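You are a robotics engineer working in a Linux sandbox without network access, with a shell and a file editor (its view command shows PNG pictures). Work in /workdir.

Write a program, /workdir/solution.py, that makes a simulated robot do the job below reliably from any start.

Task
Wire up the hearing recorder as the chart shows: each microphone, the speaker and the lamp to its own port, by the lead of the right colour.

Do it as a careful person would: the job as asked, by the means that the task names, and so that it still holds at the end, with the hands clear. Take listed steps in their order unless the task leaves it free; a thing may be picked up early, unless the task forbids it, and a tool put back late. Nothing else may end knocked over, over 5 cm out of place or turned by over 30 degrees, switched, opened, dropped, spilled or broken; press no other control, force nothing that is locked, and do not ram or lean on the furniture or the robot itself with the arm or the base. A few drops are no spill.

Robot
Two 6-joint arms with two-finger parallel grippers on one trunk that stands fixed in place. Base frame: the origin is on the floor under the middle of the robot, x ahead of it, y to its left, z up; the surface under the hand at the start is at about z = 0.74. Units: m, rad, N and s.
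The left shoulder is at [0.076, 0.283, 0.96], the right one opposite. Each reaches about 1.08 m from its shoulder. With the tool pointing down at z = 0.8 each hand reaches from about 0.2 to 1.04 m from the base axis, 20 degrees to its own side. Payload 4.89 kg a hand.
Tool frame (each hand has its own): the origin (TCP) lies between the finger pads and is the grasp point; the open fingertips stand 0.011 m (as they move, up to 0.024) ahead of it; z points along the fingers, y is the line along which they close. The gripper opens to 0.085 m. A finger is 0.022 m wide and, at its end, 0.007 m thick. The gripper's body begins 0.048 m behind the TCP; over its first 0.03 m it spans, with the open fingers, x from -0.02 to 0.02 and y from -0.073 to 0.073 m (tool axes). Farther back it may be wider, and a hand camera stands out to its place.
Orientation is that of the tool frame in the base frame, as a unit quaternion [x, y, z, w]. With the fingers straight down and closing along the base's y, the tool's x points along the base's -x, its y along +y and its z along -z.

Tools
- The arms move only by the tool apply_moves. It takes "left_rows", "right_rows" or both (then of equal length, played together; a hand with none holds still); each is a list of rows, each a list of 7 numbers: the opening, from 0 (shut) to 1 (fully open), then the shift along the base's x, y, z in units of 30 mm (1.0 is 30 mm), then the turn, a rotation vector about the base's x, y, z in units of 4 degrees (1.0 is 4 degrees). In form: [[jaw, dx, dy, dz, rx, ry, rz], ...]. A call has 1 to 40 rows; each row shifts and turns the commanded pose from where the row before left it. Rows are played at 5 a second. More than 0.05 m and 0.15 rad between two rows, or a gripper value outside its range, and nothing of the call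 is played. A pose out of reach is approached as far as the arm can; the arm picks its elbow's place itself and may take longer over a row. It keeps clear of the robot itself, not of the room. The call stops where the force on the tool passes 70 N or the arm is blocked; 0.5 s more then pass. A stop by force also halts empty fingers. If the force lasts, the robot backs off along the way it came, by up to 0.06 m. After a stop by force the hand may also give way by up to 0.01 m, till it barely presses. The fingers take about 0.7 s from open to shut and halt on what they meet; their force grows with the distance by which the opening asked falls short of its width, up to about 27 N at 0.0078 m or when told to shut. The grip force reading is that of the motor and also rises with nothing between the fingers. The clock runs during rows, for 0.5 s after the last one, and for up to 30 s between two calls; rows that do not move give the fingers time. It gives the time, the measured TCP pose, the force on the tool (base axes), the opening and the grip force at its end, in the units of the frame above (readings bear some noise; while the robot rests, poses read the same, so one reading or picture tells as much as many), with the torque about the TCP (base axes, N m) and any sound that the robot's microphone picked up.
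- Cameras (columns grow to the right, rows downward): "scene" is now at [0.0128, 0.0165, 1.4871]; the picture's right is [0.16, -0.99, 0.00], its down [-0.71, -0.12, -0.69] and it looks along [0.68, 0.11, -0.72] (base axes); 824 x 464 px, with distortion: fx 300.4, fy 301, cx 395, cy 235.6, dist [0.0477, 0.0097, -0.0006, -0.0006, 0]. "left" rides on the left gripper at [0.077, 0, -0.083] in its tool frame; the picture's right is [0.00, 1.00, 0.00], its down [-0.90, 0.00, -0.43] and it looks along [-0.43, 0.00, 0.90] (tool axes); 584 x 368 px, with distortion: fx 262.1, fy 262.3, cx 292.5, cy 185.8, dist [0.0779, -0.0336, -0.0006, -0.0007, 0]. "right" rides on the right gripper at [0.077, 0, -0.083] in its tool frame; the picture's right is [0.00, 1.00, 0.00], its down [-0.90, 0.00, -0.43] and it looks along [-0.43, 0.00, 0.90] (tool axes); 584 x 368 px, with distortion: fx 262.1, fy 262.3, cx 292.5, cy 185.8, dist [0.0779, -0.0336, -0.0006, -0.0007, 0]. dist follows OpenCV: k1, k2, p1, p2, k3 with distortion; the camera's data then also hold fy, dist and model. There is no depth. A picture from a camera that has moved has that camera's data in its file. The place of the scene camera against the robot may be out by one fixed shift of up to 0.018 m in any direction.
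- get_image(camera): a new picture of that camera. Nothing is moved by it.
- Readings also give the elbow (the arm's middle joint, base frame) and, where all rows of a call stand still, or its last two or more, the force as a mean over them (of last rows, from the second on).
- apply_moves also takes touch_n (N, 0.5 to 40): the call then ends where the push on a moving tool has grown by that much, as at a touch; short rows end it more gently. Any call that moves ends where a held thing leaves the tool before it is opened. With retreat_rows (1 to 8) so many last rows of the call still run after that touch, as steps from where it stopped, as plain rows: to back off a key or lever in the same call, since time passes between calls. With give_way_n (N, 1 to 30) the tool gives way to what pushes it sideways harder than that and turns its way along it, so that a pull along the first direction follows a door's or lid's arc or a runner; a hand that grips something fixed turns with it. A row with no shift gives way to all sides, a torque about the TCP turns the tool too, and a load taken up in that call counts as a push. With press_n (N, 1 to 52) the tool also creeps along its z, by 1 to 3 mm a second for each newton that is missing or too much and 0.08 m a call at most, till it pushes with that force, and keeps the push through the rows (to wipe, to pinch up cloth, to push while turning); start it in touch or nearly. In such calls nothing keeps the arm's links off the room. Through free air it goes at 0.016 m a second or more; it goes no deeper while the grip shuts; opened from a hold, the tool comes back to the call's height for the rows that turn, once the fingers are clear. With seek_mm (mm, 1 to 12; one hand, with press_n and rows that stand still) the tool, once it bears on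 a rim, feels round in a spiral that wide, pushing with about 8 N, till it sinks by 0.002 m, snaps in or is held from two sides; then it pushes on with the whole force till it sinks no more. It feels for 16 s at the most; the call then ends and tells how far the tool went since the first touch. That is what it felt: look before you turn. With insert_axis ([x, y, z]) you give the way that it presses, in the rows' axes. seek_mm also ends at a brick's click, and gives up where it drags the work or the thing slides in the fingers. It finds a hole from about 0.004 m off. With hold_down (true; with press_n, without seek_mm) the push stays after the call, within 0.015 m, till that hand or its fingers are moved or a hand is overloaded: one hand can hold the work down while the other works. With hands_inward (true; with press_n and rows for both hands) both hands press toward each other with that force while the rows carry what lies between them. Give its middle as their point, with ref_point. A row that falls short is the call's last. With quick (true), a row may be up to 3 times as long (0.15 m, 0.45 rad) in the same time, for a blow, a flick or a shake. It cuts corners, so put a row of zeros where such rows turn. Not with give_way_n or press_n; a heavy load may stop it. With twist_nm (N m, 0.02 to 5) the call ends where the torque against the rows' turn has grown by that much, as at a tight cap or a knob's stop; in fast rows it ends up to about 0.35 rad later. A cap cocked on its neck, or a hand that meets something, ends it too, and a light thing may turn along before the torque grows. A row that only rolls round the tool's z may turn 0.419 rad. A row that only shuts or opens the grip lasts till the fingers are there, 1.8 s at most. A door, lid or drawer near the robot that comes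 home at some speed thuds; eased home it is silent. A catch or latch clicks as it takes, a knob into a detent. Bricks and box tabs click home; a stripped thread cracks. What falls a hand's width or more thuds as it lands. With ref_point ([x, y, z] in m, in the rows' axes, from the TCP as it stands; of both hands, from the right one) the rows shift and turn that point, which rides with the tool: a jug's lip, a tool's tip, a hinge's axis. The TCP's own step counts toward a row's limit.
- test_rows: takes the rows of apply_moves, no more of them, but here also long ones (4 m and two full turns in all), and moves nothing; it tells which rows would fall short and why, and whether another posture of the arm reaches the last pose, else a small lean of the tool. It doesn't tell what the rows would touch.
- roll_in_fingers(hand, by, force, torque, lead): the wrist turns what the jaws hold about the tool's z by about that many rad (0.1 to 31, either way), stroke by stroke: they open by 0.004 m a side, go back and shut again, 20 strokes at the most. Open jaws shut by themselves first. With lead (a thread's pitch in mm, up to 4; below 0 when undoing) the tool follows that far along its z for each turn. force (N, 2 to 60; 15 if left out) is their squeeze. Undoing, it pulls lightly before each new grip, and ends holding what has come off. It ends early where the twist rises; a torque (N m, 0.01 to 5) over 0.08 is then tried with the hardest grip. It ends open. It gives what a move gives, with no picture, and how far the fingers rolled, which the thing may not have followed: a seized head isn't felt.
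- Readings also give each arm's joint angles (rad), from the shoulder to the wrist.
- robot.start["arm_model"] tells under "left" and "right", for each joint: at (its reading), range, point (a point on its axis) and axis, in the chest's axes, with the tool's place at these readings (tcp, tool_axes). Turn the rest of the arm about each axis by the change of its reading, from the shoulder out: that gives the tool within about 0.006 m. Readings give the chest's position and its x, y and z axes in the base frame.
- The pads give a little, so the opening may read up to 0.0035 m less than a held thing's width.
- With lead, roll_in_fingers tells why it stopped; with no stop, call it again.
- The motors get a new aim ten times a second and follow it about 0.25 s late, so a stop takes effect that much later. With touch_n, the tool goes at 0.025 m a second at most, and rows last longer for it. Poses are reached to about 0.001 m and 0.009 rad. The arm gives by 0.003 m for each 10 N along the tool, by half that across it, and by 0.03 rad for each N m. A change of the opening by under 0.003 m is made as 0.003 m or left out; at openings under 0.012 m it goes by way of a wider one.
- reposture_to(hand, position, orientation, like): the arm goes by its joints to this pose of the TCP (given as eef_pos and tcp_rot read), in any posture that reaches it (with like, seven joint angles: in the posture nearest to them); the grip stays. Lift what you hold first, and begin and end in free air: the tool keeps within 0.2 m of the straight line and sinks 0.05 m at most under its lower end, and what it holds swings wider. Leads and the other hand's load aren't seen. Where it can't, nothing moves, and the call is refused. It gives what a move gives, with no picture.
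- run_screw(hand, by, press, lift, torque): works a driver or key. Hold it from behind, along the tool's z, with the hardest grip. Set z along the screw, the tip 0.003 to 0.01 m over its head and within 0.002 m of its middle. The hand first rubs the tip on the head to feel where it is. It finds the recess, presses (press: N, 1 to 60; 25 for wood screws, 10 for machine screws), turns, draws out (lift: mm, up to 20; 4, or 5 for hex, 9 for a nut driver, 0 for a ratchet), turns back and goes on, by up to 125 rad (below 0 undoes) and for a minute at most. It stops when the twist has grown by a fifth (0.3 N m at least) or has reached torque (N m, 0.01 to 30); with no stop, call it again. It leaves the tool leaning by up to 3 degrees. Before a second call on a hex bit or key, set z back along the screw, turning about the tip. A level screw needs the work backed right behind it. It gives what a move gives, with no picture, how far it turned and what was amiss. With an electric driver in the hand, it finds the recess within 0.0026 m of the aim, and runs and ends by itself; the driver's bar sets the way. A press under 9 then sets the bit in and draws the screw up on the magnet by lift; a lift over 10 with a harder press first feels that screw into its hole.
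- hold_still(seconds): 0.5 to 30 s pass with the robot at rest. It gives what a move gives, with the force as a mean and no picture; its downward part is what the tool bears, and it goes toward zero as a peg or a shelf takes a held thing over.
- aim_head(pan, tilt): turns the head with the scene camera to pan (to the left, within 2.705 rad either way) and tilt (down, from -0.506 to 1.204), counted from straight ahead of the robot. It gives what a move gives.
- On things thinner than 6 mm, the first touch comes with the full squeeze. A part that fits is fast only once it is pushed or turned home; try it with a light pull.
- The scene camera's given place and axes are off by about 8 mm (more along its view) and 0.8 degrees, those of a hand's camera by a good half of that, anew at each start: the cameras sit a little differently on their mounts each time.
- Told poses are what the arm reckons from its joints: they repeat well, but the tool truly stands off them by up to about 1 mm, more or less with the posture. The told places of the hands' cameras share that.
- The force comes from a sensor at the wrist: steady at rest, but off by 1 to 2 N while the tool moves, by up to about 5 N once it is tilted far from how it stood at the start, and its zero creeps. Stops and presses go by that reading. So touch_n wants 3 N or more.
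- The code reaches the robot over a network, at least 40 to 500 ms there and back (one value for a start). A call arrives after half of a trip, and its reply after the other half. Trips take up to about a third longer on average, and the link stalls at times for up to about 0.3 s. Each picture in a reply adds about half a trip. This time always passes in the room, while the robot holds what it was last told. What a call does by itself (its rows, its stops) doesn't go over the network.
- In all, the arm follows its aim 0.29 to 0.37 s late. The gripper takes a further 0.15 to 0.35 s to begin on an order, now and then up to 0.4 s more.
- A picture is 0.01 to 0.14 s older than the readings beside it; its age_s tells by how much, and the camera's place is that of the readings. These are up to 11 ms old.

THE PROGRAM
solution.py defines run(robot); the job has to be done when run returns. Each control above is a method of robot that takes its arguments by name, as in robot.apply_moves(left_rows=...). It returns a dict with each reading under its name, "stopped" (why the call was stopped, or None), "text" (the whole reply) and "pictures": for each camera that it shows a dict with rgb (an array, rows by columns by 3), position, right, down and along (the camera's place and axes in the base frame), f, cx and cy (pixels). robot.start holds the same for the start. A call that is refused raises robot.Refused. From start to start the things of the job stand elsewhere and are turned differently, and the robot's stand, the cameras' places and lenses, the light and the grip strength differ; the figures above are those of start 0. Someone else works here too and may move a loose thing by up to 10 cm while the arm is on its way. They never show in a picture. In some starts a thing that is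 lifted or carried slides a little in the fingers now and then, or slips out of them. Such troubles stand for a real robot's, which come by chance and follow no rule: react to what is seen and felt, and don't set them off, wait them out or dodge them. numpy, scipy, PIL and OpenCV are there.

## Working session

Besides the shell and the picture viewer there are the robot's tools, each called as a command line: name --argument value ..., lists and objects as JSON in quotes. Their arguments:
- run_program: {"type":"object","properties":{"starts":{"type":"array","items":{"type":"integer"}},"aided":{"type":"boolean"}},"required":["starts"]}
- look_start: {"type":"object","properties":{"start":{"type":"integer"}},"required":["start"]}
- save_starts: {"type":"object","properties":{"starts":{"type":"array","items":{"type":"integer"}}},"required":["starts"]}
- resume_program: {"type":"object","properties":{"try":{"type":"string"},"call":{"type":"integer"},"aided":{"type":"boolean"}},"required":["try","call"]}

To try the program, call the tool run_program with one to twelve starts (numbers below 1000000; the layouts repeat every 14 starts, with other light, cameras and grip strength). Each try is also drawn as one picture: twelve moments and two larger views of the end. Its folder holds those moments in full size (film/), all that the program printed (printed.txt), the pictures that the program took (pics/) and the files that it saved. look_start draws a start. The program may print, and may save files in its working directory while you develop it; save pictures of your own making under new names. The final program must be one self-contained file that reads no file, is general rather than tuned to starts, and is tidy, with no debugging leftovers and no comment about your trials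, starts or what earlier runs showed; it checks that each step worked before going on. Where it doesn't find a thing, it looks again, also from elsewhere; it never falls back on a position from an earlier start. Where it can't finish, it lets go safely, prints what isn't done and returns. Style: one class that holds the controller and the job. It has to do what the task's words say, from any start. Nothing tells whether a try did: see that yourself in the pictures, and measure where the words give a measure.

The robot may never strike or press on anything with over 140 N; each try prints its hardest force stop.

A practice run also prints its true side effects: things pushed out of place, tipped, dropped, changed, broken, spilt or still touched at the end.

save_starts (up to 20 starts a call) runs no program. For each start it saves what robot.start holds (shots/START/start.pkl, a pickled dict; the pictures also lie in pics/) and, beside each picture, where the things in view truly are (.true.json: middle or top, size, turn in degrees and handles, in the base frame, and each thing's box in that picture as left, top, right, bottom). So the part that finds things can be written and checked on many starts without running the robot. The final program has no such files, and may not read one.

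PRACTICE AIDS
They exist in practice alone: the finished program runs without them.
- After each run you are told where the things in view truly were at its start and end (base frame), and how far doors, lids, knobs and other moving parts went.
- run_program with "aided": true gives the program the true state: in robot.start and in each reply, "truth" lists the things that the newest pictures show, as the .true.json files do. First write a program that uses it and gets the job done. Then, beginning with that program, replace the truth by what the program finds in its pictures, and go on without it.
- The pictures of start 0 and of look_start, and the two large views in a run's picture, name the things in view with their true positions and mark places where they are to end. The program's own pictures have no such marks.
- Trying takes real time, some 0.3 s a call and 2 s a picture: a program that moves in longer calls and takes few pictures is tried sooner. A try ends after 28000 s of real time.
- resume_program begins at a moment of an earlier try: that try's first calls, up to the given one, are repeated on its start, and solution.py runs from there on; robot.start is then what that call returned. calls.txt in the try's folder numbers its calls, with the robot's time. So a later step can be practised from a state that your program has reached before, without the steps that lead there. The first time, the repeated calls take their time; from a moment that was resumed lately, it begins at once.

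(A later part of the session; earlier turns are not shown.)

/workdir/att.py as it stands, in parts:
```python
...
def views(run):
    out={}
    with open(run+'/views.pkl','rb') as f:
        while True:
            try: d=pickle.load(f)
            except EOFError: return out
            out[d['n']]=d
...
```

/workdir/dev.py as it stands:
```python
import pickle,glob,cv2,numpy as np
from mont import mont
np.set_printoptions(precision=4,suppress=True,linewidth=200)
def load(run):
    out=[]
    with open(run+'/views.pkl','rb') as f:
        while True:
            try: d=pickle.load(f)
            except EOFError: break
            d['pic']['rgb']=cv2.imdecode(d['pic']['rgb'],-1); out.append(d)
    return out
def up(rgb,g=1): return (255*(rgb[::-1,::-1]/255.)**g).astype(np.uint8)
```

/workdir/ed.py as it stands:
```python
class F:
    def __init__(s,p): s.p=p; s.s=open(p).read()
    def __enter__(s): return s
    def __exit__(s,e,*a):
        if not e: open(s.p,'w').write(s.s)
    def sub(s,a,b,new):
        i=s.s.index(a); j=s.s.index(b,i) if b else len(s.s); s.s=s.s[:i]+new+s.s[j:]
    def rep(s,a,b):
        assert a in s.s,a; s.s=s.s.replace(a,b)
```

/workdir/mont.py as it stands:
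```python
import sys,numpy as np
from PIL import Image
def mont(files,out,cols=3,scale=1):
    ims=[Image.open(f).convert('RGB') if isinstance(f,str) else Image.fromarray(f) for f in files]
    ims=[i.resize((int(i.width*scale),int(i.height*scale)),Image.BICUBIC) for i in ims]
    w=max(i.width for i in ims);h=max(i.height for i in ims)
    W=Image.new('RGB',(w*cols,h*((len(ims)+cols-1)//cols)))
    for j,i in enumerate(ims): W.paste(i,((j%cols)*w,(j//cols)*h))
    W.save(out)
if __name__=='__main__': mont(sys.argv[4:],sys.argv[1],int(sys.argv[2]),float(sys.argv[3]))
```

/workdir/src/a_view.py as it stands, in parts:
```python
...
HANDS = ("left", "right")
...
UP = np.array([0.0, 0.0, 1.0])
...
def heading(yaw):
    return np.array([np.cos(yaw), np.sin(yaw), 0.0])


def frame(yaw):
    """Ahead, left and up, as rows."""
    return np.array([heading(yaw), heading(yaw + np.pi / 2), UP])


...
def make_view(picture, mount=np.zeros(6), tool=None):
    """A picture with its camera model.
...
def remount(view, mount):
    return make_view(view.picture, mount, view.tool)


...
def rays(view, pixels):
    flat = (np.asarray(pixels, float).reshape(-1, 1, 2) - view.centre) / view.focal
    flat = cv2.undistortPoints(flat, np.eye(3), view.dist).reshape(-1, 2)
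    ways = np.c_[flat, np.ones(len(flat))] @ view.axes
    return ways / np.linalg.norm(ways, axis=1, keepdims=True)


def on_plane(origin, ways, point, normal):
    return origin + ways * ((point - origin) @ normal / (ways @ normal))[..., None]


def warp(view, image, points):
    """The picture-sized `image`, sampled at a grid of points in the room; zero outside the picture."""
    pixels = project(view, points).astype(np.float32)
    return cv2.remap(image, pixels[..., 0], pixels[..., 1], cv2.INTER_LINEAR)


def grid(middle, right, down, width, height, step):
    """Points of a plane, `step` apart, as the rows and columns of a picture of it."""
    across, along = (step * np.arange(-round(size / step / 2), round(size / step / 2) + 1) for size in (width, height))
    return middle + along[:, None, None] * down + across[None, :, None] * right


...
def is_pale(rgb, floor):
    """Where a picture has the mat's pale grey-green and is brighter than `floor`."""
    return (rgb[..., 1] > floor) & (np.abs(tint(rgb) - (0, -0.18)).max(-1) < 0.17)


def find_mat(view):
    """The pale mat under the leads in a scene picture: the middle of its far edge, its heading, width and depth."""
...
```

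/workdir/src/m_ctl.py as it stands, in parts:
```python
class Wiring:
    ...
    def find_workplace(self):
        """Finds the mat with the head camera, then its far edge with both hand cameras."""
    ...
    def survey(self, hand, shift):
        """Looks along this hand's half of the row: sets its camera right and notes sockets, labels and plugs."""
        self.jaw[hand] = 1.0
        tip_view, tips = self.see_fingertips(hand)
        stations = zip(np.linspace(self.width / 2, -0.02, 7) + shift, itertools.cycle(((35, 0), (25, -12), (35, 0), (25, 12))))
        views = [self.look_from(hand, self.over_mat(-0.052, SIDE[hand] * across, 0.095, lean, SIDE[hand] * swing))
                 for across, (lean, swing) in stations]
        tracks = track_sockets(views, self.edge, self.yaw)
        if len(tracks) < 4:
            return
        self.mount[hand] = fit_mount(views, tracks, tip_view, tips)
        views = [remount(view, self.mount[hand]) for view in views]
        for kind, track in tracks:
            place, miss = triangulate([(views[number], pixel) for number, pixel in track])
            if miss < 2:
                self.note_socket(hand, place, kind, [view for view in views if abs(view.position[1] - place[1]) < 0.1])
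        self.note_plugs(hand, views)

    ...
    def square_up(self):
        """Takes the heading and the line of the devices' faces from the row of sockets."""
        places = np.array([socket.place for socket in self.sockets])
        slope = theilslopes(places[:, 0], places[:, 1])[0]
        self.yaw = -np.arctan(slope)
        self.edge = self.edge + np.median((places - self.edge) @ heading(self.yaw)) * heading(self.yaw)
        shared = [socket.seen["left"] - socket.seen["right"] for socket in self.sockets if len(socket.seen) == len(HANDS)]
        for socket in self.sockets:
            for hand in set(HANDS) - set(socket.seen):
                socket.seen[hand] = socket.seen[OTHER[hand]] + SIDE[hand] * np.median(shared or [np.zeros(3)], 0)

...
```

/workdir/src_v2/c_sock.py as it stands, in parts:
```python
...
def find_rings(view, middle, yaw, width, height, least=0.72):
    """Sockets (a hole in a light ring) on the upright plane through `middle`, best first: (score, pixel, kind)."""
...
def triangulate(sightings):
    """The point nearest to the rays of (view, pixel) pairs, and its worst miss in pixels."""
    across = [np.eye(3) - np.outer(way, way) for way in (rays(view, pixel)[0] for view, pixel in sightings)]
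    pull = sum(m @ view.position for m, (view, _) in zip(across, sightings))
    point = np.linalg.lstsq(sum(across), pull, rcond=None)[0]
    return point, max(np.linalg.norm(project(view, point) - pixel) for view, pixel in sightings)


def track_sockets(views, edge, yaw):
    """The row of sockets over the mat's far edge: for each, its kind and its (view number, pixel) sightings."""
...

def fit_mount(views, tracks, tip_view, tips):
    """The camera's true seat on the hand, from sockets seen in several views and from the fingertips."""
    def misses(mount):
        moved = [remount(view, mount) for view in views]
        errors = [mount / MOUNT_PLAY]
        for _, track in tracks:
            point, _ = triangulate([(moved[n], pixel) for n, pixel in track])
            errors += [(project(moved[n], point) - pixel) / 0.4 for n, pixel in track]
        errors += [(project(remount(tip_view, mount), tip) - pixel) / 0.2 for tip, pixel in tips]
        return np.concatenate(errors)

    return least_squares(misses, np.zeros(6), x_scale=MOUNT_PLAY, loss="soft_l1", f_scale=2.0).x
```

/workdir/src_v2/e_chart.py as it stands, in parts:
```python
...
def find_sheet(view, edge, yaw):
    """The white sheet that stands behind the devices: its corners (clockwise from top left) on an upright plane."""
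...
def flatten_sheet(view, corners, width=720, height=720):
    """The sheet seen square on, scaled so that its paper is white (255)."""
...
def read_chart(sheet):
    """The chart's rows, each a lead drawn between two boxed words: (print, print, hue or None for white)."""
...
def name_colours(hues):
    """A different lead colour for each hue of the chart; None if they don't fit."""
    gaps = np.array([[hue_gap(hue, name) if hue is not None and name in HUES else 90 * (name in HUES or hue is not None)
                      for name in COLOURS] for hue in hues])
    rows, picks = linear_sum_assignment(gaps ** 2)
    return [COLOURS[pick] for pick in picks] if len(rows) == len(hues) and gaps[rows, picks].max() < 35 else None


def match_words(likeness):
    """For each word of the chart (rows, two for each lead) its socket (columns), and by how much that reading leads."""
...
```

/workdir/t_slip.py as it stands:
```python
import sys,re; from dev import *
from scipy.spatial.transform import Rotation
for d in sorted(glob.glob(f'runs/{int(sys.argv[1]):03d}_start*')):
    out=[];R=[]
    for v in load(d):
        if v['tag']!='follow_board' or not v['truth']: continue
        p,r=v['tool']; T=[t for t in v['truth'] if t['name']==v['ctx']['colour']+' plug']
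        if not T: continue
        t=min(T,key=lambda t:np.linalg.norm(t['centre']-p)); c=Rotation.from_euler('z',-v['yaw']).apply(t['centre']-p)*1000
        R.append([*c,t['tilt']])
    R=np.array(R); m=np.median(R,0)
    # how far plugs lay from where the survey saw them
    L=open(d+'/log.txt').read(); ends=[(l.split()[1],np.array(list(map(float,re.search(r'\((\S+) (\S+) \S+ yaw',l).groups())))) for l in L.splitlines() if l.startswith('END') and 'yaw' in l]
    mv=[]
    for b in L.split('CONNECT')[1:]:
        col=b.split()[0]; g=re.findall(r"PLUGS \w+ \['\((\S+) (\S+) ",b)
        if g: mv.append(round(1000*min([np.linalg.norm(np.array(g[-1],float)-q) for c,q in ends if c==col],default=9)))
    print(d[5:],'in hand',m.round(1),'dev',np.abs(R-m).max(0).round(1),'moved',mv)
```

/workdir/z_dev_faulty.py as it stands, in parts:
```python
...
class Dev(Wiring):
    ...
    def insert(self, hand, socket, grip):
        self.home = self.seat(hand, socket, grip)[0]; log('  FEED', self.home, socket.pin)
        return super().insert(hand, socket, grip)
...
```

```bash
cd /workdir; ls runs/020_start3003; sed -n 30,42p runs/020_start3003/calls.txt | cut -c1-220; for d in runs/020_*; do echo $d $(wc -c < $d/printed.txt) $(grep -ci "left the\|slip\|leaves" $d/calls.txt) $(grep -c get_image $d/calls.txt); done; python t_slip.py 19 | cut -c1-200
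```

```text
calls.txt
film
film.png
pics
printed.txt
solution.py
30 61.4 s apply_moves
31 61.6 s get_image
32 63.4 s apply_moves
33 63.5 s get_image
34 65.3 s apply_moves
35 65.5 s get_image
36 67.2 s apply_moves
37 67.4 s get_image
38 69.2 s apply_moves
39 69.3 s get_image
40 71.1 s apply_moves
41 71.2 s get_image
42 88.7 s apply_moves
runs/020_start1001 0 0 59
runs/020_start2002 0 0 59
runs/020_start3003 0 0 63
runs/020_start40004 0 0 80
runs/020_start50005 0 0 80
runs/020_start600006 0 0 61
runs/020_start700007 0 0 59
runs/020_start888888 0 0 59
019_start120 in hand [ 12.7   0.3 -21.4  90. ] dev [2.7 0.9 1.5 3. ] moved [4, 2, 0, 69, 1, 1, 20, 1, 1, 36, 117, 2, 11, 2, 3]
019_start121 in hand [ 13.2  -0.  -20.4  90. ] dev [2.7 0.6 0.9 1. ] moved [4, 1, 1, 3, 1, 86, 85, 1, 1, 36, 4, 4, 10, 10, 0, 3, 3, 86, 10]
019_start122 in hand [ 12.3  -0.4 -19.7  90. ] dev [1.9 0.8 0.7 1. ] moved [1, 16, 0, 1, 2, 35, 5, 36, 36, 0, 2, 16, 1, 5, 16, 6, 7, 26]
019_start123 in hand [ 12.6  -0.2 -20.2  90. ] dev [2.8 0.5 1.4 5. ] moved [1, 1, 167, 167, 1, 1, 0, 36, 2, 17, 1, 6, 6, 6, 5, 2, 159, 15]
019_start124 in hand [ 13.1  -0.4 -21.1  90. ] dev [1.9 0.9 1.2 0. ] moved [1, 30, 2, 0, 28, 0, 37, 1, 5, 2, 4, 1, 1, 30, 4, 12, 4]
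019_start125 in hand [ 12.1  -0.3 -19.2  90. ] dev [ 1.3  0.8  2.2 14. ] moved [1, 2, 1, 18, 2, 36, 6, 132, 132, 2, 2, 15, 8, 14, 13, 126]
```

```bash
cd /workdir && ls runs/020_start40004/pics | head -8; ls runs/020_start40004/pics | wc -l; cat runs/020_start40004/pics/$(ls runs/020_start40004/pics | grep json | sed -n 6p); echo; for s in 40004 50005 3003; do ls runs/020_start$s/pics | grep png | sed 's/.png//; s/_left/l/; s/_right/r/' | tr '\n' ' '; echo; done
```

```text
000_left.json
000_left.png
000_right.json
000_right.png
000_scene.json
000_scene.png
005_left.json
005_left.png
166
{"position": [0.5458, 0.2415, 0.9523], "right": [0.0365, 0.9993, 0.0041], "down": [0.9037, -0.0347, 0.4269], "along": [0.4267, -0.0118, -0.9042], "f": 262.1, "cx": 292.5, "cy": 185.8, "fy": 262.3, "dist": [0.0779, -0.0336, -0.0006, -0.0007, 0], "model": "radial", "age_s": 0.093}
000l 000r 000_scene 005l 009r 013l 016l 018l 020l 023l 025l 027l 030l 034r 037r 039r 041r 044r 046r 048r 051r 055l 059r 062r 064r 066r 070l 073l 075l 077l 079l 082l 084l 086l 090r 092r 095r 097r 099r 101r 103r 106r 110l 112l 115l 120l 140l 142l 148l 164l 167l 172l 188l 190l 195l 210l 212l 218l 245l 247l 252l 270r 272r 277r 292r 294r 299r 324r 326r 332r 356r 358r 363r 376r 378r 383r 396r 398r 403r 419r 421r 424l 426l 
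000l 000r 000_scene 005l 009r 013l 016l 018l 020l 023l 025l 027l 030l 034r 037r 039r 041r 044r 046r 048r 051r 055l 058l 060l 062l 065l 067l 070l 072l 074l 077l 079l 081l 083l 087r 089r 092r 094r 096r 098r 101r 103r 107l 109l 112l 117l 137l 139l 145l 172l 174l 180l 197l 200l 205l 223l 225l 230l 247l 250l 255l 273r 275r 281r 297r 299r 304r 328r 330r 335r 352r 354r 359r 371r 373r 378r 393r 395r 400r 414r 416r 419l 421l 
000l 000r 000_scene 005l 009r 013l 016l 018l 020l 023l 025l 027l 030l 034r 037r 039r 041r 044r 046r 048r 051r 055l 058l 060l 066l 085l 087l 093l 121l 123l 129l 154l 156l 162l 188l 190l 196l 221l 223l 229l 256r 258r 264r 288r 290r 296r 319r 321r 327r 340r 343r 348r 372r 374r 376r 378r 384r 400r 402r 405r 407r 412r 428r 430r 433l 435l 
```

```bash
cd /workdir && cat > replay.py <<'EOF'
# Offline replay of the survey from a run's saved pictures.  usage: from replay import Replay
import glob,json,cv2,numpy as np,importlib.util,sys,os
from scipy.spatial.transform import Rotation
src=''.join(open(f).read() for f in sorted(glob.glob('/workdir/src/[a-m]*.py'))); S={}; exec(compile(src,'sol','exec'),S); globals().update(S)
np.set_printoptions(precision=4,suppress=True,linewidth=200)
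def pic(p):
    d=json.load(open(p[:-4]+'.json')); d['rgb']=cv2.imread(p)[...,::-1].copy(); return d
class Replay(Wiring):
    def __init__(s,run):
        s.files=[f for f in sorted(glob.glob(run+'/pics/*.png')) if not os.path.basename(f).startswith('000')]; s.k=0
        class R: start={'pictures':{'scene':pic(run+'/pics/000_scene.png')},**{h+k:v for h in HANDS for k,v in (('_eef_pos',[0,0,1]),('_tcp_rot',[0,1,0,0]))}}
        super().__init__(R); s.views=[]
    def park(s,h): pass
    def look_from(s,hand,pose):
        f=s.files[s.k]; s.k+=1; assert hand in f,(hand,f); p=pic(f)
        cam=np.array([p[k] for k in ('right','down','along')]); a=np.radians(25.3)
        loc=np.array([[0,1,0],[-np.cos(a),0,-np.sin(a)],[-np.sin(a),0,np.cos(a)]])
        R=Rotation.from_matrix(cam.T@loc); v=make_view(p,s.mount[hand],(np.array(p['position'])-R.apply([.077,0,-.083]),R)); v.f=f; s.views.append(v); return v
EOF
python - <<'EOF'
import sys; sys.path.insert(0,'/workdir')
from replay import *
import replay
ims=[]
for st in (40004,50005):
    w=Replay(f'runs/020_start{st}'); w.find_workplace()
    for h in HANDS: w.survey(h,0)
    w.square_up(); print(st,len(w.sockets),w.level,{h:np.round(m*1000,1) for h,m in w.mount.items()})
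    for s in sorted(w.sockets,key=lambda s:s.place[1]): print('  ',s.place,s.pin,len(s.labels),end='')
    print()
    for k in range(5):
        v=w.look_from('left' if 'left' in w.files[w.k] else 'right',None); c=find_sheet(v,w.edge,w.yaw)
        if c is None: print('no sheet'); ims.append(v.rgb); continue
        sh=flatten_sheet(v,c); rows=read_chart(sh); print(len(rows),[r[2] and round(r[2]) for r in rows],end=' ')
        if len(rows)==6: print(name_colours([r[2] for r in rows]),match_words(np.array([[max((word @ label for label in socket.labels), default=0) for socket in w.sockets] for row in rows for word in row[:2]]))[1])
        if k<2: ims.append(v.rgb)
    print()
cv2.imwrite('v/a.png',np.vstack([np.hstack(ims[:2]),np.hstack(ims[2:4])])[...,::-1])
EOF
```

```text
40004 10 {'left': np.float64(0.7557777699980331), 'right': np.float64(0.7555637032809074)} {'left': array([ 3.6, -2.4,  6.1, -3.6,  1.4,  2. ]), 'right': array([ -0.9,  -1.7,   6.4, -15.1,   3.7,   3.2])}
   [ 0.8307 -0.3256  0.776 ] 0.014 2   [ 0.8308 -0.2378  0.776 ] 0.014 2   [ 0.8311 -0.1508  0.7759] 0.01 3   [ 0.8311 -0.0708  0.7758] 0.01 3   [ 0.8315 -0.0321  0.7753] 0.014 4   [0.831  0.006  0.7755] 0.014 1   [0.831  0.044  0.7754] 0.014 2   [0.8309 0.082  0.7754] 0.014 3   [0.8308 0.1199 0.7755] 0.014 3   [0.8308 0.1998 0.7754] 0.014 3
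6 [8, 221, 125, 44, None, 21] ['red', 'blue', 'green', 'yellow', 'white', 'orange'] 0.15760612
6 [7, 221, 126, 44, None, 20] ['red', 'blue', 'green', 'yellow', 'white', 'orange'] 0.13785172
2 [8, 222] 6 [7, 221, 126, 45, None, 21] ['red', 'blue', 'green', 'yellow', 'white', 'orange'] 0.14072132
6 [8, 221, 125, 44, None, 21] ['red', 'blue', 'green', 'yellow', 'white', 'orange'] 0.13554478

50005 11 {'left': np.float64(0.7549542962849722), 'right': np.float64(0.7559880972860122)} {'left': array([-4.9, -5.9, -0.2,  1.9, -0.9, -2.8]), 'right': array([ 1.5, -1.9,  7. , -6.3,  6.7,  3.5])}
   [ 0.831  -0.326   0.7761] 0.014 3   [ 0.831  -0.2379  0.7762] 0.014 3   [ 0.831  -0.1509  0.7762] 0.01 3   [ 0.8311 -0.0331  0.776 ] 0.01 3   [0.832  0.0051 0.7746] 0.014 4   [0.8319 0.0432 0.7746] 0.014 5   [0.8318 0.0812 0.7747] 0.014 3   [0.8318 0.1193 0.7747] 0.014 3   [0.8315 0.1994 0.7749] 0.014 2   [0.8318 0.2864 0.7749] 0.014 2   [0.8317 0.3744 0.7749] 0.014 2
6 [8, 222, 125, 44, None, 20] ['red', 'blue', 'green', 'yellow', 'white', 'orange'] 0.119301796
6 [7, 222, 125, 44, None, 20] ['red', 'blue', 'green', 'yellow', 'white', 'orange'] 0.12500668
6 [7, 222, 125, 44, None, 20] ['red', 'blue', 'green', 'yellow', 'white', 'orange'] 0.12911224
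6 [7, 222, 125, 44, None, 20] ['red', 'blue', 'green', 'yellow', 'white', 'orange'] 0.12479019
6 [7, 222, 125, 44, None, 21] ['red', 'blue', 'green', 'yellow', 'white', 'orange'] 0.10947418
```

```bash
cd /workdir && rm -f v/a.png && python - <<'EOF'
import sys; sys.path.insert(0,'/workdir')
from replay import *
ims=[]
for st,hand,sel in ((40004,'left',(0,1,2)),(50005,'right',(3,4,5))):
    w=Replay(f'runs/020_start{st}'); w.find_workplace(); print(st,w.edge,np.degrees(w.yaw),w.width)
    for h in HANDS:
        w.views=[]; w.survey(h,0)
        if h!=hand: continue
        V=w.views[-7:]; ahead,left,_=frame(w.yaw); T=track_sockets(V,w.edge,w.yaw)
        print([(np.round(triangulate([(V[n],p) for n,p in t])[0][1],3).item(),int(k),[int(n) for n,_ in t],round(float(triangulate([(remount(V[n],w.mount[h]),p) for n,p in t])[1]),1)) for k,t in T])
        for n,v in enumerate(V):
            R=find_rings(v,w.edge+((v.position-w.edge)@left)*left+0.03*UP,w.yaw,0.32,0.05,least=0.6)
            print(n,np.round(v.position[1],3),[(round(float(s),2),int(k),*np.round(on_plane(v.position,rays(v,p)[0],np.array([.831,0,0]),heading(0))[1:],3).tolist()) for s,p,k in R if abs(on_plane(v.position,rays(v,p)[0],np.array([.831,0,0]),heading(0))[2]-.776)<.008 and s>.66])
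            if n in sel:
                im=v.rgb.copy()
                for s,p,k in R:
                    if s>.72: cv2.circle(im,tuple(np.int32(p)),10,(255,0,255),1)
                ims.append(im[::-1,::-1])
cv2.imwrite('v/a.png',np.vstack([np.hstack(ims[:3]),np.hstack(ims[3:6])])[...,::-1])
EOF
```

```text
40004 [0.844 0.03  0.74 ] -2.2906100426388516 0.788
[(0.196, 0, [5, 4, 3, 2], 0.2), (0.116, 0, [6, 5, 4, 3], 0.2), (0.079, 0, [5, 3, 6, 4], 0.3), (0.04, 0, [5, 4, 6], 0.2), (0.002, 0, [5, 6], 0.2), (-0.036, 0, [5, 6], 0.2)]
0 0.43 [(0.9, 1, 0.369, 0.777)]
1 0.382 [(0.89, 1, 0.28, 0.777), (0.88, 1, 0.372, 0.777), (0.68, 1, 0.385, 0.779)]
2 0.292 [(0.94, 1, 0.374, 0.777), (0.89, 0, 0.193, 0.777), (0.78, 1, 0.283, 0.777)]
3 0.201 [(0.89, 1, 0.284, 0.778), (0.82, 0, 0.114, 0.779), (0.8, 0, 0.075, 0.779), (0.77, 0, 0.195, 0.779)]
4 0.155 [(0.91, 0, 0.198, 0.777), (0.84, 0, 0.115, 0.778), (0.83, 0, 0.076, 0.777), (0.82, 0, 0.036, 0.778)]
5 0.107 [(0.89, 0, -0.0, 0.778), (0.88, 1, 0.2, 0.777), (0.86, 0, 0.039, 0.777), (0.84, 0, -0.039, 0.778), (0.8, 0, 0.078, 0.777), (0.74, 0, 0.118, 0.777)]
6 0.016 [(0.9, 0, -0.037, 0.778), (0.87, 0, 0.002, 0.778), (0.84, 0, 0.041, 0.778), (0.84, 1, -0.076, 0.778), (0.81, 0, 0.08, 0.778), (0.8, 0, 0.119, 0.777)]
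50005 [0.855 0.014 0.74 ] -1.4320961841649356 0.804
[(0.041, 1, [5, 6], 0.3), (0.002, 1, [4, 5, 6], 0.4), (-0.036, 1, [4, 5, 6], 0.3), (-0.153, 1, [2, 3, 4, 5], 0.4), (-0.241, 0, [3, 2, 4, 1], 0.3), (-0.329, 0, [2, 0, 1], 0.3)]
0 -0.385 [(0.92, 0, -0.326, 0.777)]
1 -0.336 [(0.95, 0, -0.329, 0.778), (0.92, 0, -0.238, 0.778)]
2 -0.243 [(0.95, 0, -0.24, 0.777), (0.85, 1, -0.15, 0.777), (0.81, 0, -0.332, 0.777)]
3 -0.152 [(0.9, 0, -0.243, 0.778), (0.74, 1, -0.152, 0.777), (0.68, 1, -0.069, 0.777)]
4 -0.103 [(0.9, 0, -0.247, 0.778), (0.89, 1, -0.156, 0.777), (0.85, 1, 0.007, 0.777), (0.79, 1, -0.072, 0.777), (0.77, 1, -0.033, 0.777)]
5 -0.055 [(0.87, 1, -0.158, 0.779), (0.85, 1, 0.042, 0.778), (0.84, 1, 0.003, 0.778), (0.8, 1, -0.036, 0.778)]
6 0.037 [(0.92, 1, 0.12, 0.776), (0.87, 1, 0.041, 0.777), (0.83, 1, -0.039, 0.777), (0.81, 1, 0.08, 0.777), (0.78, 1, 0.001, 0.777), (0.71, 1, -0.079, 0.777)]
```

View /workdir/v/a.png

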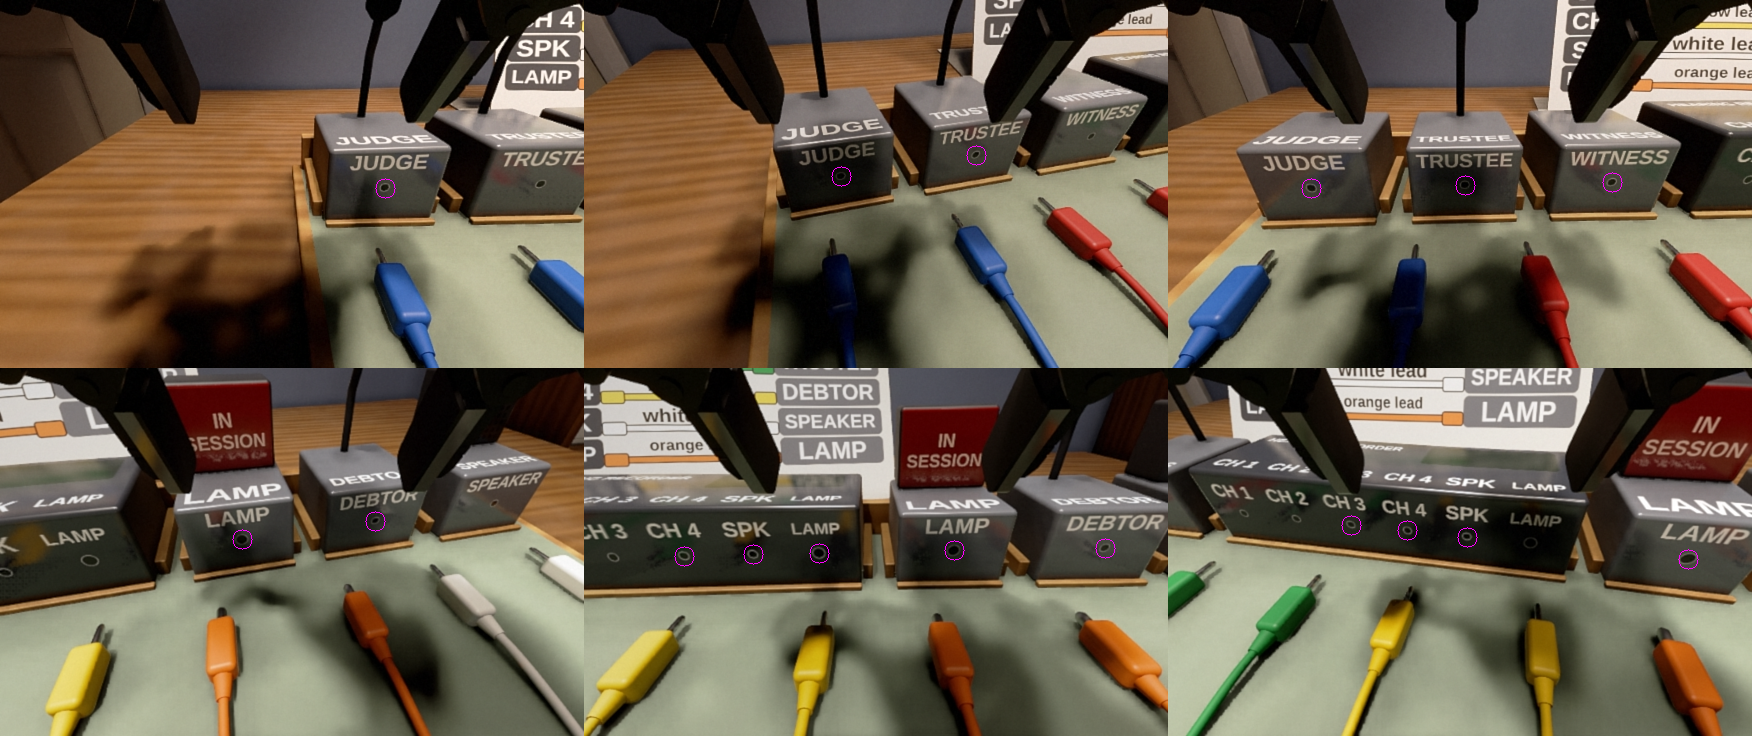

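```bash
cd /workdir && rm -f v/a.png && cat > t_edge.py <<'EOF'
import sys; sys.path.insert(0,'/workdir')
from replay import *
X={0:.831,1:.831,2:.831,3:.831,4:.831,5:.897,6:.831,7:.831,8:.831,9:.843,10:.891,11:.831,12:.838,13:.898}
ims=[]
for run in sorted(glob.glob('runs/01[789]_*')+glob.glob('runs/02*')):
    st=int(run.split('start')[1]); w=Replay(run); e0=find_mat(make_view(w.robot.start['pictures']['scene']))
    w.find_workplace(); err=(w.edge[0]-X[st%14])*1000
    print(st,f'{(e0[0][0]-X[st%14])*1000:.0f}>{err:.0f}/{np.degrees(w.yaw)+(1.5 if st%14 in (9,10) else 0):.1f}',end='; ')
    if st in (40004,50005):
        for v,s in zip(w.views,(1,-1)):
            P=grid(np.array([.831,w.edge[1]+s*.2,.74])-0.04*heading(0),heading(np.pi/2),heading(0),0.3,0.26,0.002); im=warp(v,v.rgb,P)
            ims.append(cv2.resize(np.vstack([im,np.uint8(is_pale(im,70)*255)[...,None].repeat(3,2)]),None,fx=2,fy=2))
cv2.imwrite('v/a.png',np.hstack(ims)[...,::-1])
EOF
python t_edge.py
```

```text
0 33>9/-1.1; 10 18>7/-0.6; 3 34>13/-1.4; 4 14>11/-1.9; 6 11>15/-1.1; 7 3>20/-0.4; 8 13>6/-0.9; 9 2>14/0.1; 109 28>12/-0.4; 110 46>12/1.1; 111 38>13/-0.5; 113 16>18/0.2; 114 7>5/-0.1; 117 34>8/1.2; 14 3>20/0.1; 17 37>5/-0.4; 35 17>17/0.0; 52 26>12/-0.4; 54 -2>12/-0.6; 57 5>5/0.6; 120 9>12/-1.4; 121 30>-3/0.4; 122 20>13/1.4; 123 29>14/-0.3; 124 33>6/-0.6; 125 22>17/0.9; 1001 45>17/-0.6; 2002 17>12/0.3; 3003 17>13/-1.1; 40004 17>13/-2.3; 50005 17>24/-1.4; 600006 31>13/-1.1; 700007 39>8/-0.8; 888888 4>8/-1.2; 
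```

View /workdir/v/a.png

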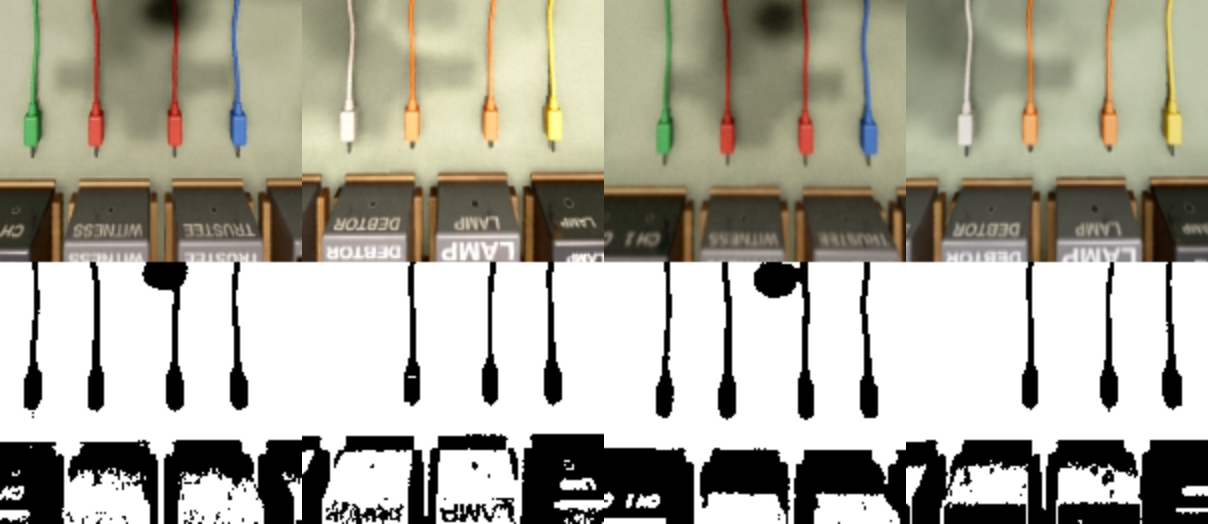

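```bash
cd /workdir && cat > t_sv.py <<'EOF'
import sys; sys.path.insert(0,'/workdir')
from replay import *
import time
from multiprocessing import Pool
Y=np.array([-.275,-.1875,-.1,-.02,.018,.056,.094,.132,.17,.25,.3375,.425])
def one(run):
    cv2.setNumThreads(1)
    st=int(run.split('start')[1]); w=Replay(run); w.find_workplace(); t=time.time()
    for h in HANDS: w.survey(h,0)
    n=sum(len(s.seen) for s in w.sockets); t=time.time()-t
    w.square_up(); Sx=sorted(w.sockets,key=lambda s:s.place[1]); kinds=''.join('L' if s.pin<.012 else '.' for s in Sx)
    out=f'{st}:{len(Sx)}/{n}'+('' if kinds=='..LL........' else ' '+kinds)
    if len(Sx)==12:
        E=[]
        for h in HANDS:
            sel=slice(0,7) if h=='right' else slice(4,12)
            P=(np.array([s.seen[h] for s in Sx])@frame(w.yaw).T)[sel]; P[:,1]-=Y[sel]; E.append(np.abs(P-np.median(P,0)).max()); out+=f' z{(np.median(P[:,2])-.776)*1000:.1f}'
        v=w.look_from('left' if 'left' in w.files[w.k] else 'right',None); c=find_sheet(v,w.edge,w.yaw); rows=read_chart(flatten_sheet(v,c)) if c is not None else []
        lead=match_words(np.array([[max((word @ label for label in socket.labels), default=0) for socket in w.sockets] for row in rows for word in row[:2]]))[1] if len(rows)==6 else -len(rows)
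        out+=f' e{max(E)*1000:.1f} L{min(len(s.labels) for s in Sx)} m{lead:.2f}'
    return out
if __name__=='__main__':
    with Pool(2) as p: print('; '.join(p.map(one,sorted(glob.glob('runs/01[789]_*')+glob.glob('runs/02*')))))
EOF
export OMP_NUM_THREADS=1 OPENBLAS_NUM_THREADS=1; time python t_sv.py
python - <<'EOF'
from ed import F
with F('src/c_sock.py') as f:
    f.rep('def fit_mount(','''def line_of(places, near):
    """The upright plane through a row of places: its point next to `near`, and the heading that faces it."""
    places = np.array(places)
    yaw = -np.arctan(theilslopes(places[:, 0], places[:, 1])[0])
    return near + np.median((places - near) @ heading(yaw)) * heading(yaw), yaw


def fit_mount(''')
with F('src/m_ctl.py') as f:
    f.sub('        tracks = track_sockets(views, self.edge, self.yaw)','            if miss < 2:','''        face = self.edge, self.yaw
        for _ in range(2):  # the rings are matched again on the plane that the first round measures
            tracks = track_sockets(views, *face)
            if len(tracks) < 4:
                return
            self.mount[hand] = fit_mount(views, tracks, tip_view, tips)
            views = [remount(view, self.mount[hand]) for view in views]
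            fixes = [triangulate([(views[number], pixel) for number, pixel in track]) for _, track in tracks]
            face = line_of([place for place, _ in fixes], self.edge)
        for (kind, _), (place, miss) in zip(tracks, fixes):
''')
    f.sub('        places = np.array([socket.place for socket in self.sockets])','        shared =','''        self.edge, self.yaw = line_of([socket.place for socket in self.sockets], self.edge)
''')
EOF
time python t_sv.py
```

```text
0:12/16 z-0.7 z-0.9 e0.6 L2 m0.12; 10:12/15 z-0.3 z0.4 e0.5 L2 m0.14; 3:12/16 z-0.4 z-0.4 e0.5 L2 m0.15; 4:12/15 z-0.4 z0.4 e0.6 L2 m0.12; 6:12/16 z-0.5 z-0.6 e0.5 L2 m0.14; 7:12/16 z-0.7 z0.1 e0.6 L2 m0.13; 8:12/17 z-1.5 z0.2 e0.6 L2 m0.13; 9:12/16 z0.0 z0.2 e1.6 L2 m0.10; 109:12/16 z-1.7 z-0.0 e0.7 L2 m0.14; 110:12/16 z-0.4 z-0.3 e0.5 L3 m0.13; 111:12/16 z-1.2 z0.2 e0.6 L2 m-0.12; 113:12/16 z-0.6 z-0.0 e0.4 L3 m0.14; 114:12/16 z-2.5 z0.4 e0.6 L2 m0.15; 117:12/17 z-1.5 z-1.1 e0.6 L2 m0.12; 14:12/16 z-1.1 z-0.3 e0.5 L2 m0.13; 17:12/16 z-2.0 z-0.1 e0.7 L2 m0.13; 35:12/16 ..LLLLLLLL.. z-0.6 z0.3 e0.7 L2 m0.17; 52:12/16 z-0.5 z0.4 e0.7 L2 m0.13; 54:12/16 z-1.6 z0.6 e1.0 L2 m0.11; 57:12/16 z-1.1 z0.7 e0.6 L2 m0.13; 120:12/16 z-0.1 z2.1 e0.8 L2 m0.15; 121:12/17 z-0.5 z0.7 e1.2 L2 m0.14; 122:12/15 ..LL.LLLL... z-0.3 z-0.6 e0.6 L3 m0.12; 123:12/16 z-0.0 z-1.1 e0.5 L2 m0.14; 124:12/17 z-0.0 z-0.0 e1.0 L2 m0.16; 125:12/15 z-1.8 z-0.8 e0.7 L2 m0.00; 1001:12/15 z-0.5 z0.1 e0.6 L2 m0.13; 2002:12/16 z-0.9 z0.6 e0.4 L2 m0.14; 3003:12/15 z-1.3 z0.4 e0.4 L2 m0.10; 40004:10/11 ..LL......; 50005:11/13 ..LL.......; 600006:12/16 z-0.8 z-1.3 e0.8 L2 m0.14; 700007:12/17 z-0.6 z-0.1 e0.5 L2 m0.14; 888888:12/16 z0.1 z0.6 e0.6 L2 m0.16
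Still running in the background as job /tmp/bash_jobs.1000/25258e3d3711 (pid 6702).
real	7m36.648s
user	13m29.555s
sys	0m3.848s
```

```bash
cd /workdir; J=/tmp/bash_jobs.1000/25258e3d3711; for i in $(seq 110); do [ -f $J/rc ] && break; sleep 5; done; cat $J/rc; tail -n +2 $J/stdout; tail -4 $J/stderr
```

```text
0
0:12/16 z-0.7 z-0.9 e0.6 L2 m0.13; 10:12/17 z-0.3 z0.4 e0.5 L2 m0.16; 3:12/17 z-0.4 z-0.4 e0.5 L2 m0.15; 4:12/17 z-0.4 z0.4 e0.6 L2 m0.12; 6:12/16 z-0.5 z-0.7 e0.5 L2 m0.13; 7:12/17 z-0.7 z0.0 e0.6 L2 m0.14; 8:12/17 z-1.5 z0.2 e0.6 L2 m0.13; 9:12/16 z0.0 z0.7 e1.2 L2 m0.09; 109:12/17 z-1.7 z0.0 e0.6 L2 m0.14; 110:12/16 z-0.4 z-0.3 e0.6 L3 m0.12; 111:12/16 z-1.3 z0.2 e0.6 L2 m-0.14; 113:12/16 z-0.6 z0.1 e0.4 L3 m0.14; 114:12/16 z-2.5 z0.4 e0.6 L2 m0.15; 117:12/17 z-1.6 z-1.2 e0.6 L2 m0.13; 14:12/16 z-1.2 z-0.2 e0.5 L2 m0.13; 17:12/16 z-2.1 z-0.1 e0.7 L2 m0.12; 35:12/17 z-0.5 z0.3 e0.6 L2 m0.14; 52:12/17 z-0.5 z0.4 e0.7 L2 m0.12; 54:12/17 z-1.6 z0.5 e0.9 L2 m0.10; 57:12/16 z-1.1 z0.8 e0.6 L2 m0.13; 120:12/17 z-0.2 z2.0 e0.8 L2 m0.14; 121:12/17 z-0.8 z0.7 e1.0 L2 m0.12; 122:12/16 z-0.3 z-0.5 e0.6 L3 m0.12; 123:12/16 z-0.1 z-1.1 e0.5 L2 m0.14; 124:12/17 z-0.1 z-0.0 e1.0 L2 m0.18; 125:12/17 z-1.9 z-0.9 e0.7 L2 m0.00; 1001:12/17 z-0.4 z0.0 e0.6 L2 m0.14; 2002:12/17 z-0.9 z0.5 e0.4 L2 m0.15; 3003:12/16 z-1.2 z0.4 e0.5 L2 m0.11; 40004:12/17 z-0.6 z-0.3 e0.6 L2 m0.14; 50005:12/17 z-1.3 z0.2 e0.6 L2 m0.12; 600006:12/17 z-0.8 z-1.3 e0.8 L2 m0.12; 700007:12/17 z-0.7 z-0.1 e0.5 L2 m0.15; 888888:12/16 z0.0 z0.8 e0.5 L2 m0.16

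real	8m6.855s
user	14m25.747s
sys	0m5.878s
```

```bash
cd /workdir; for d in runs/01[789]_*; do echo -n "${d#*start}:$(grep -c 'look .* read_wiring' $d/log.txt) "; done; echo; rm -f v/a.png; python - <<'EOF'
import sys; sys.path.insert(0,'/workdir')
from replay import *
from dev import load
ims=[]
for r in ('018_start111','019_start125'):
    for d in [d for d in load('runs/'+r) if d['tag']=='read_wiring'][:2]:
        v=make_view(d['pic'],d['mount'],d['tool']); c=find_sheet(v,d['edge'],d['yaw']); sh=flatten_sheet(v,c)
        print(r,d['cam'],v.position,len(read_chart(sh)))
        ims.append(np.hstack([cv2.resize(v.rgb[::-1,::-1],(476,300)),cv2.resize(np.uint8(np.clip(sh,0,255)),(300,300))]))
cv2.imwrite('v/a.png',np.vstack([np.hstack(ims[:2]),np.hstack(ims[2:4])])[...,::-1])
EOF
```

```text
0:1 10:1 3:1 4:1 6:1 7:1 8:1 9:1 109:1 110:1 111:5 113:1 114:1 117:1 14:1 17:1 35:1 52:1 54:1 57:1 120:1 121:1 122:1 123:1 124:1 125:5 
018_start111 right [ 0.7793 -0.0835  0.981 ] 6
018_start111 left [0.7886 0.0442 0.9828] 6
019_start125 right [ 0.7886 -0.0913  0.9796] 0
019_start125 left [0.784  0.0334 0.9846] 4
```

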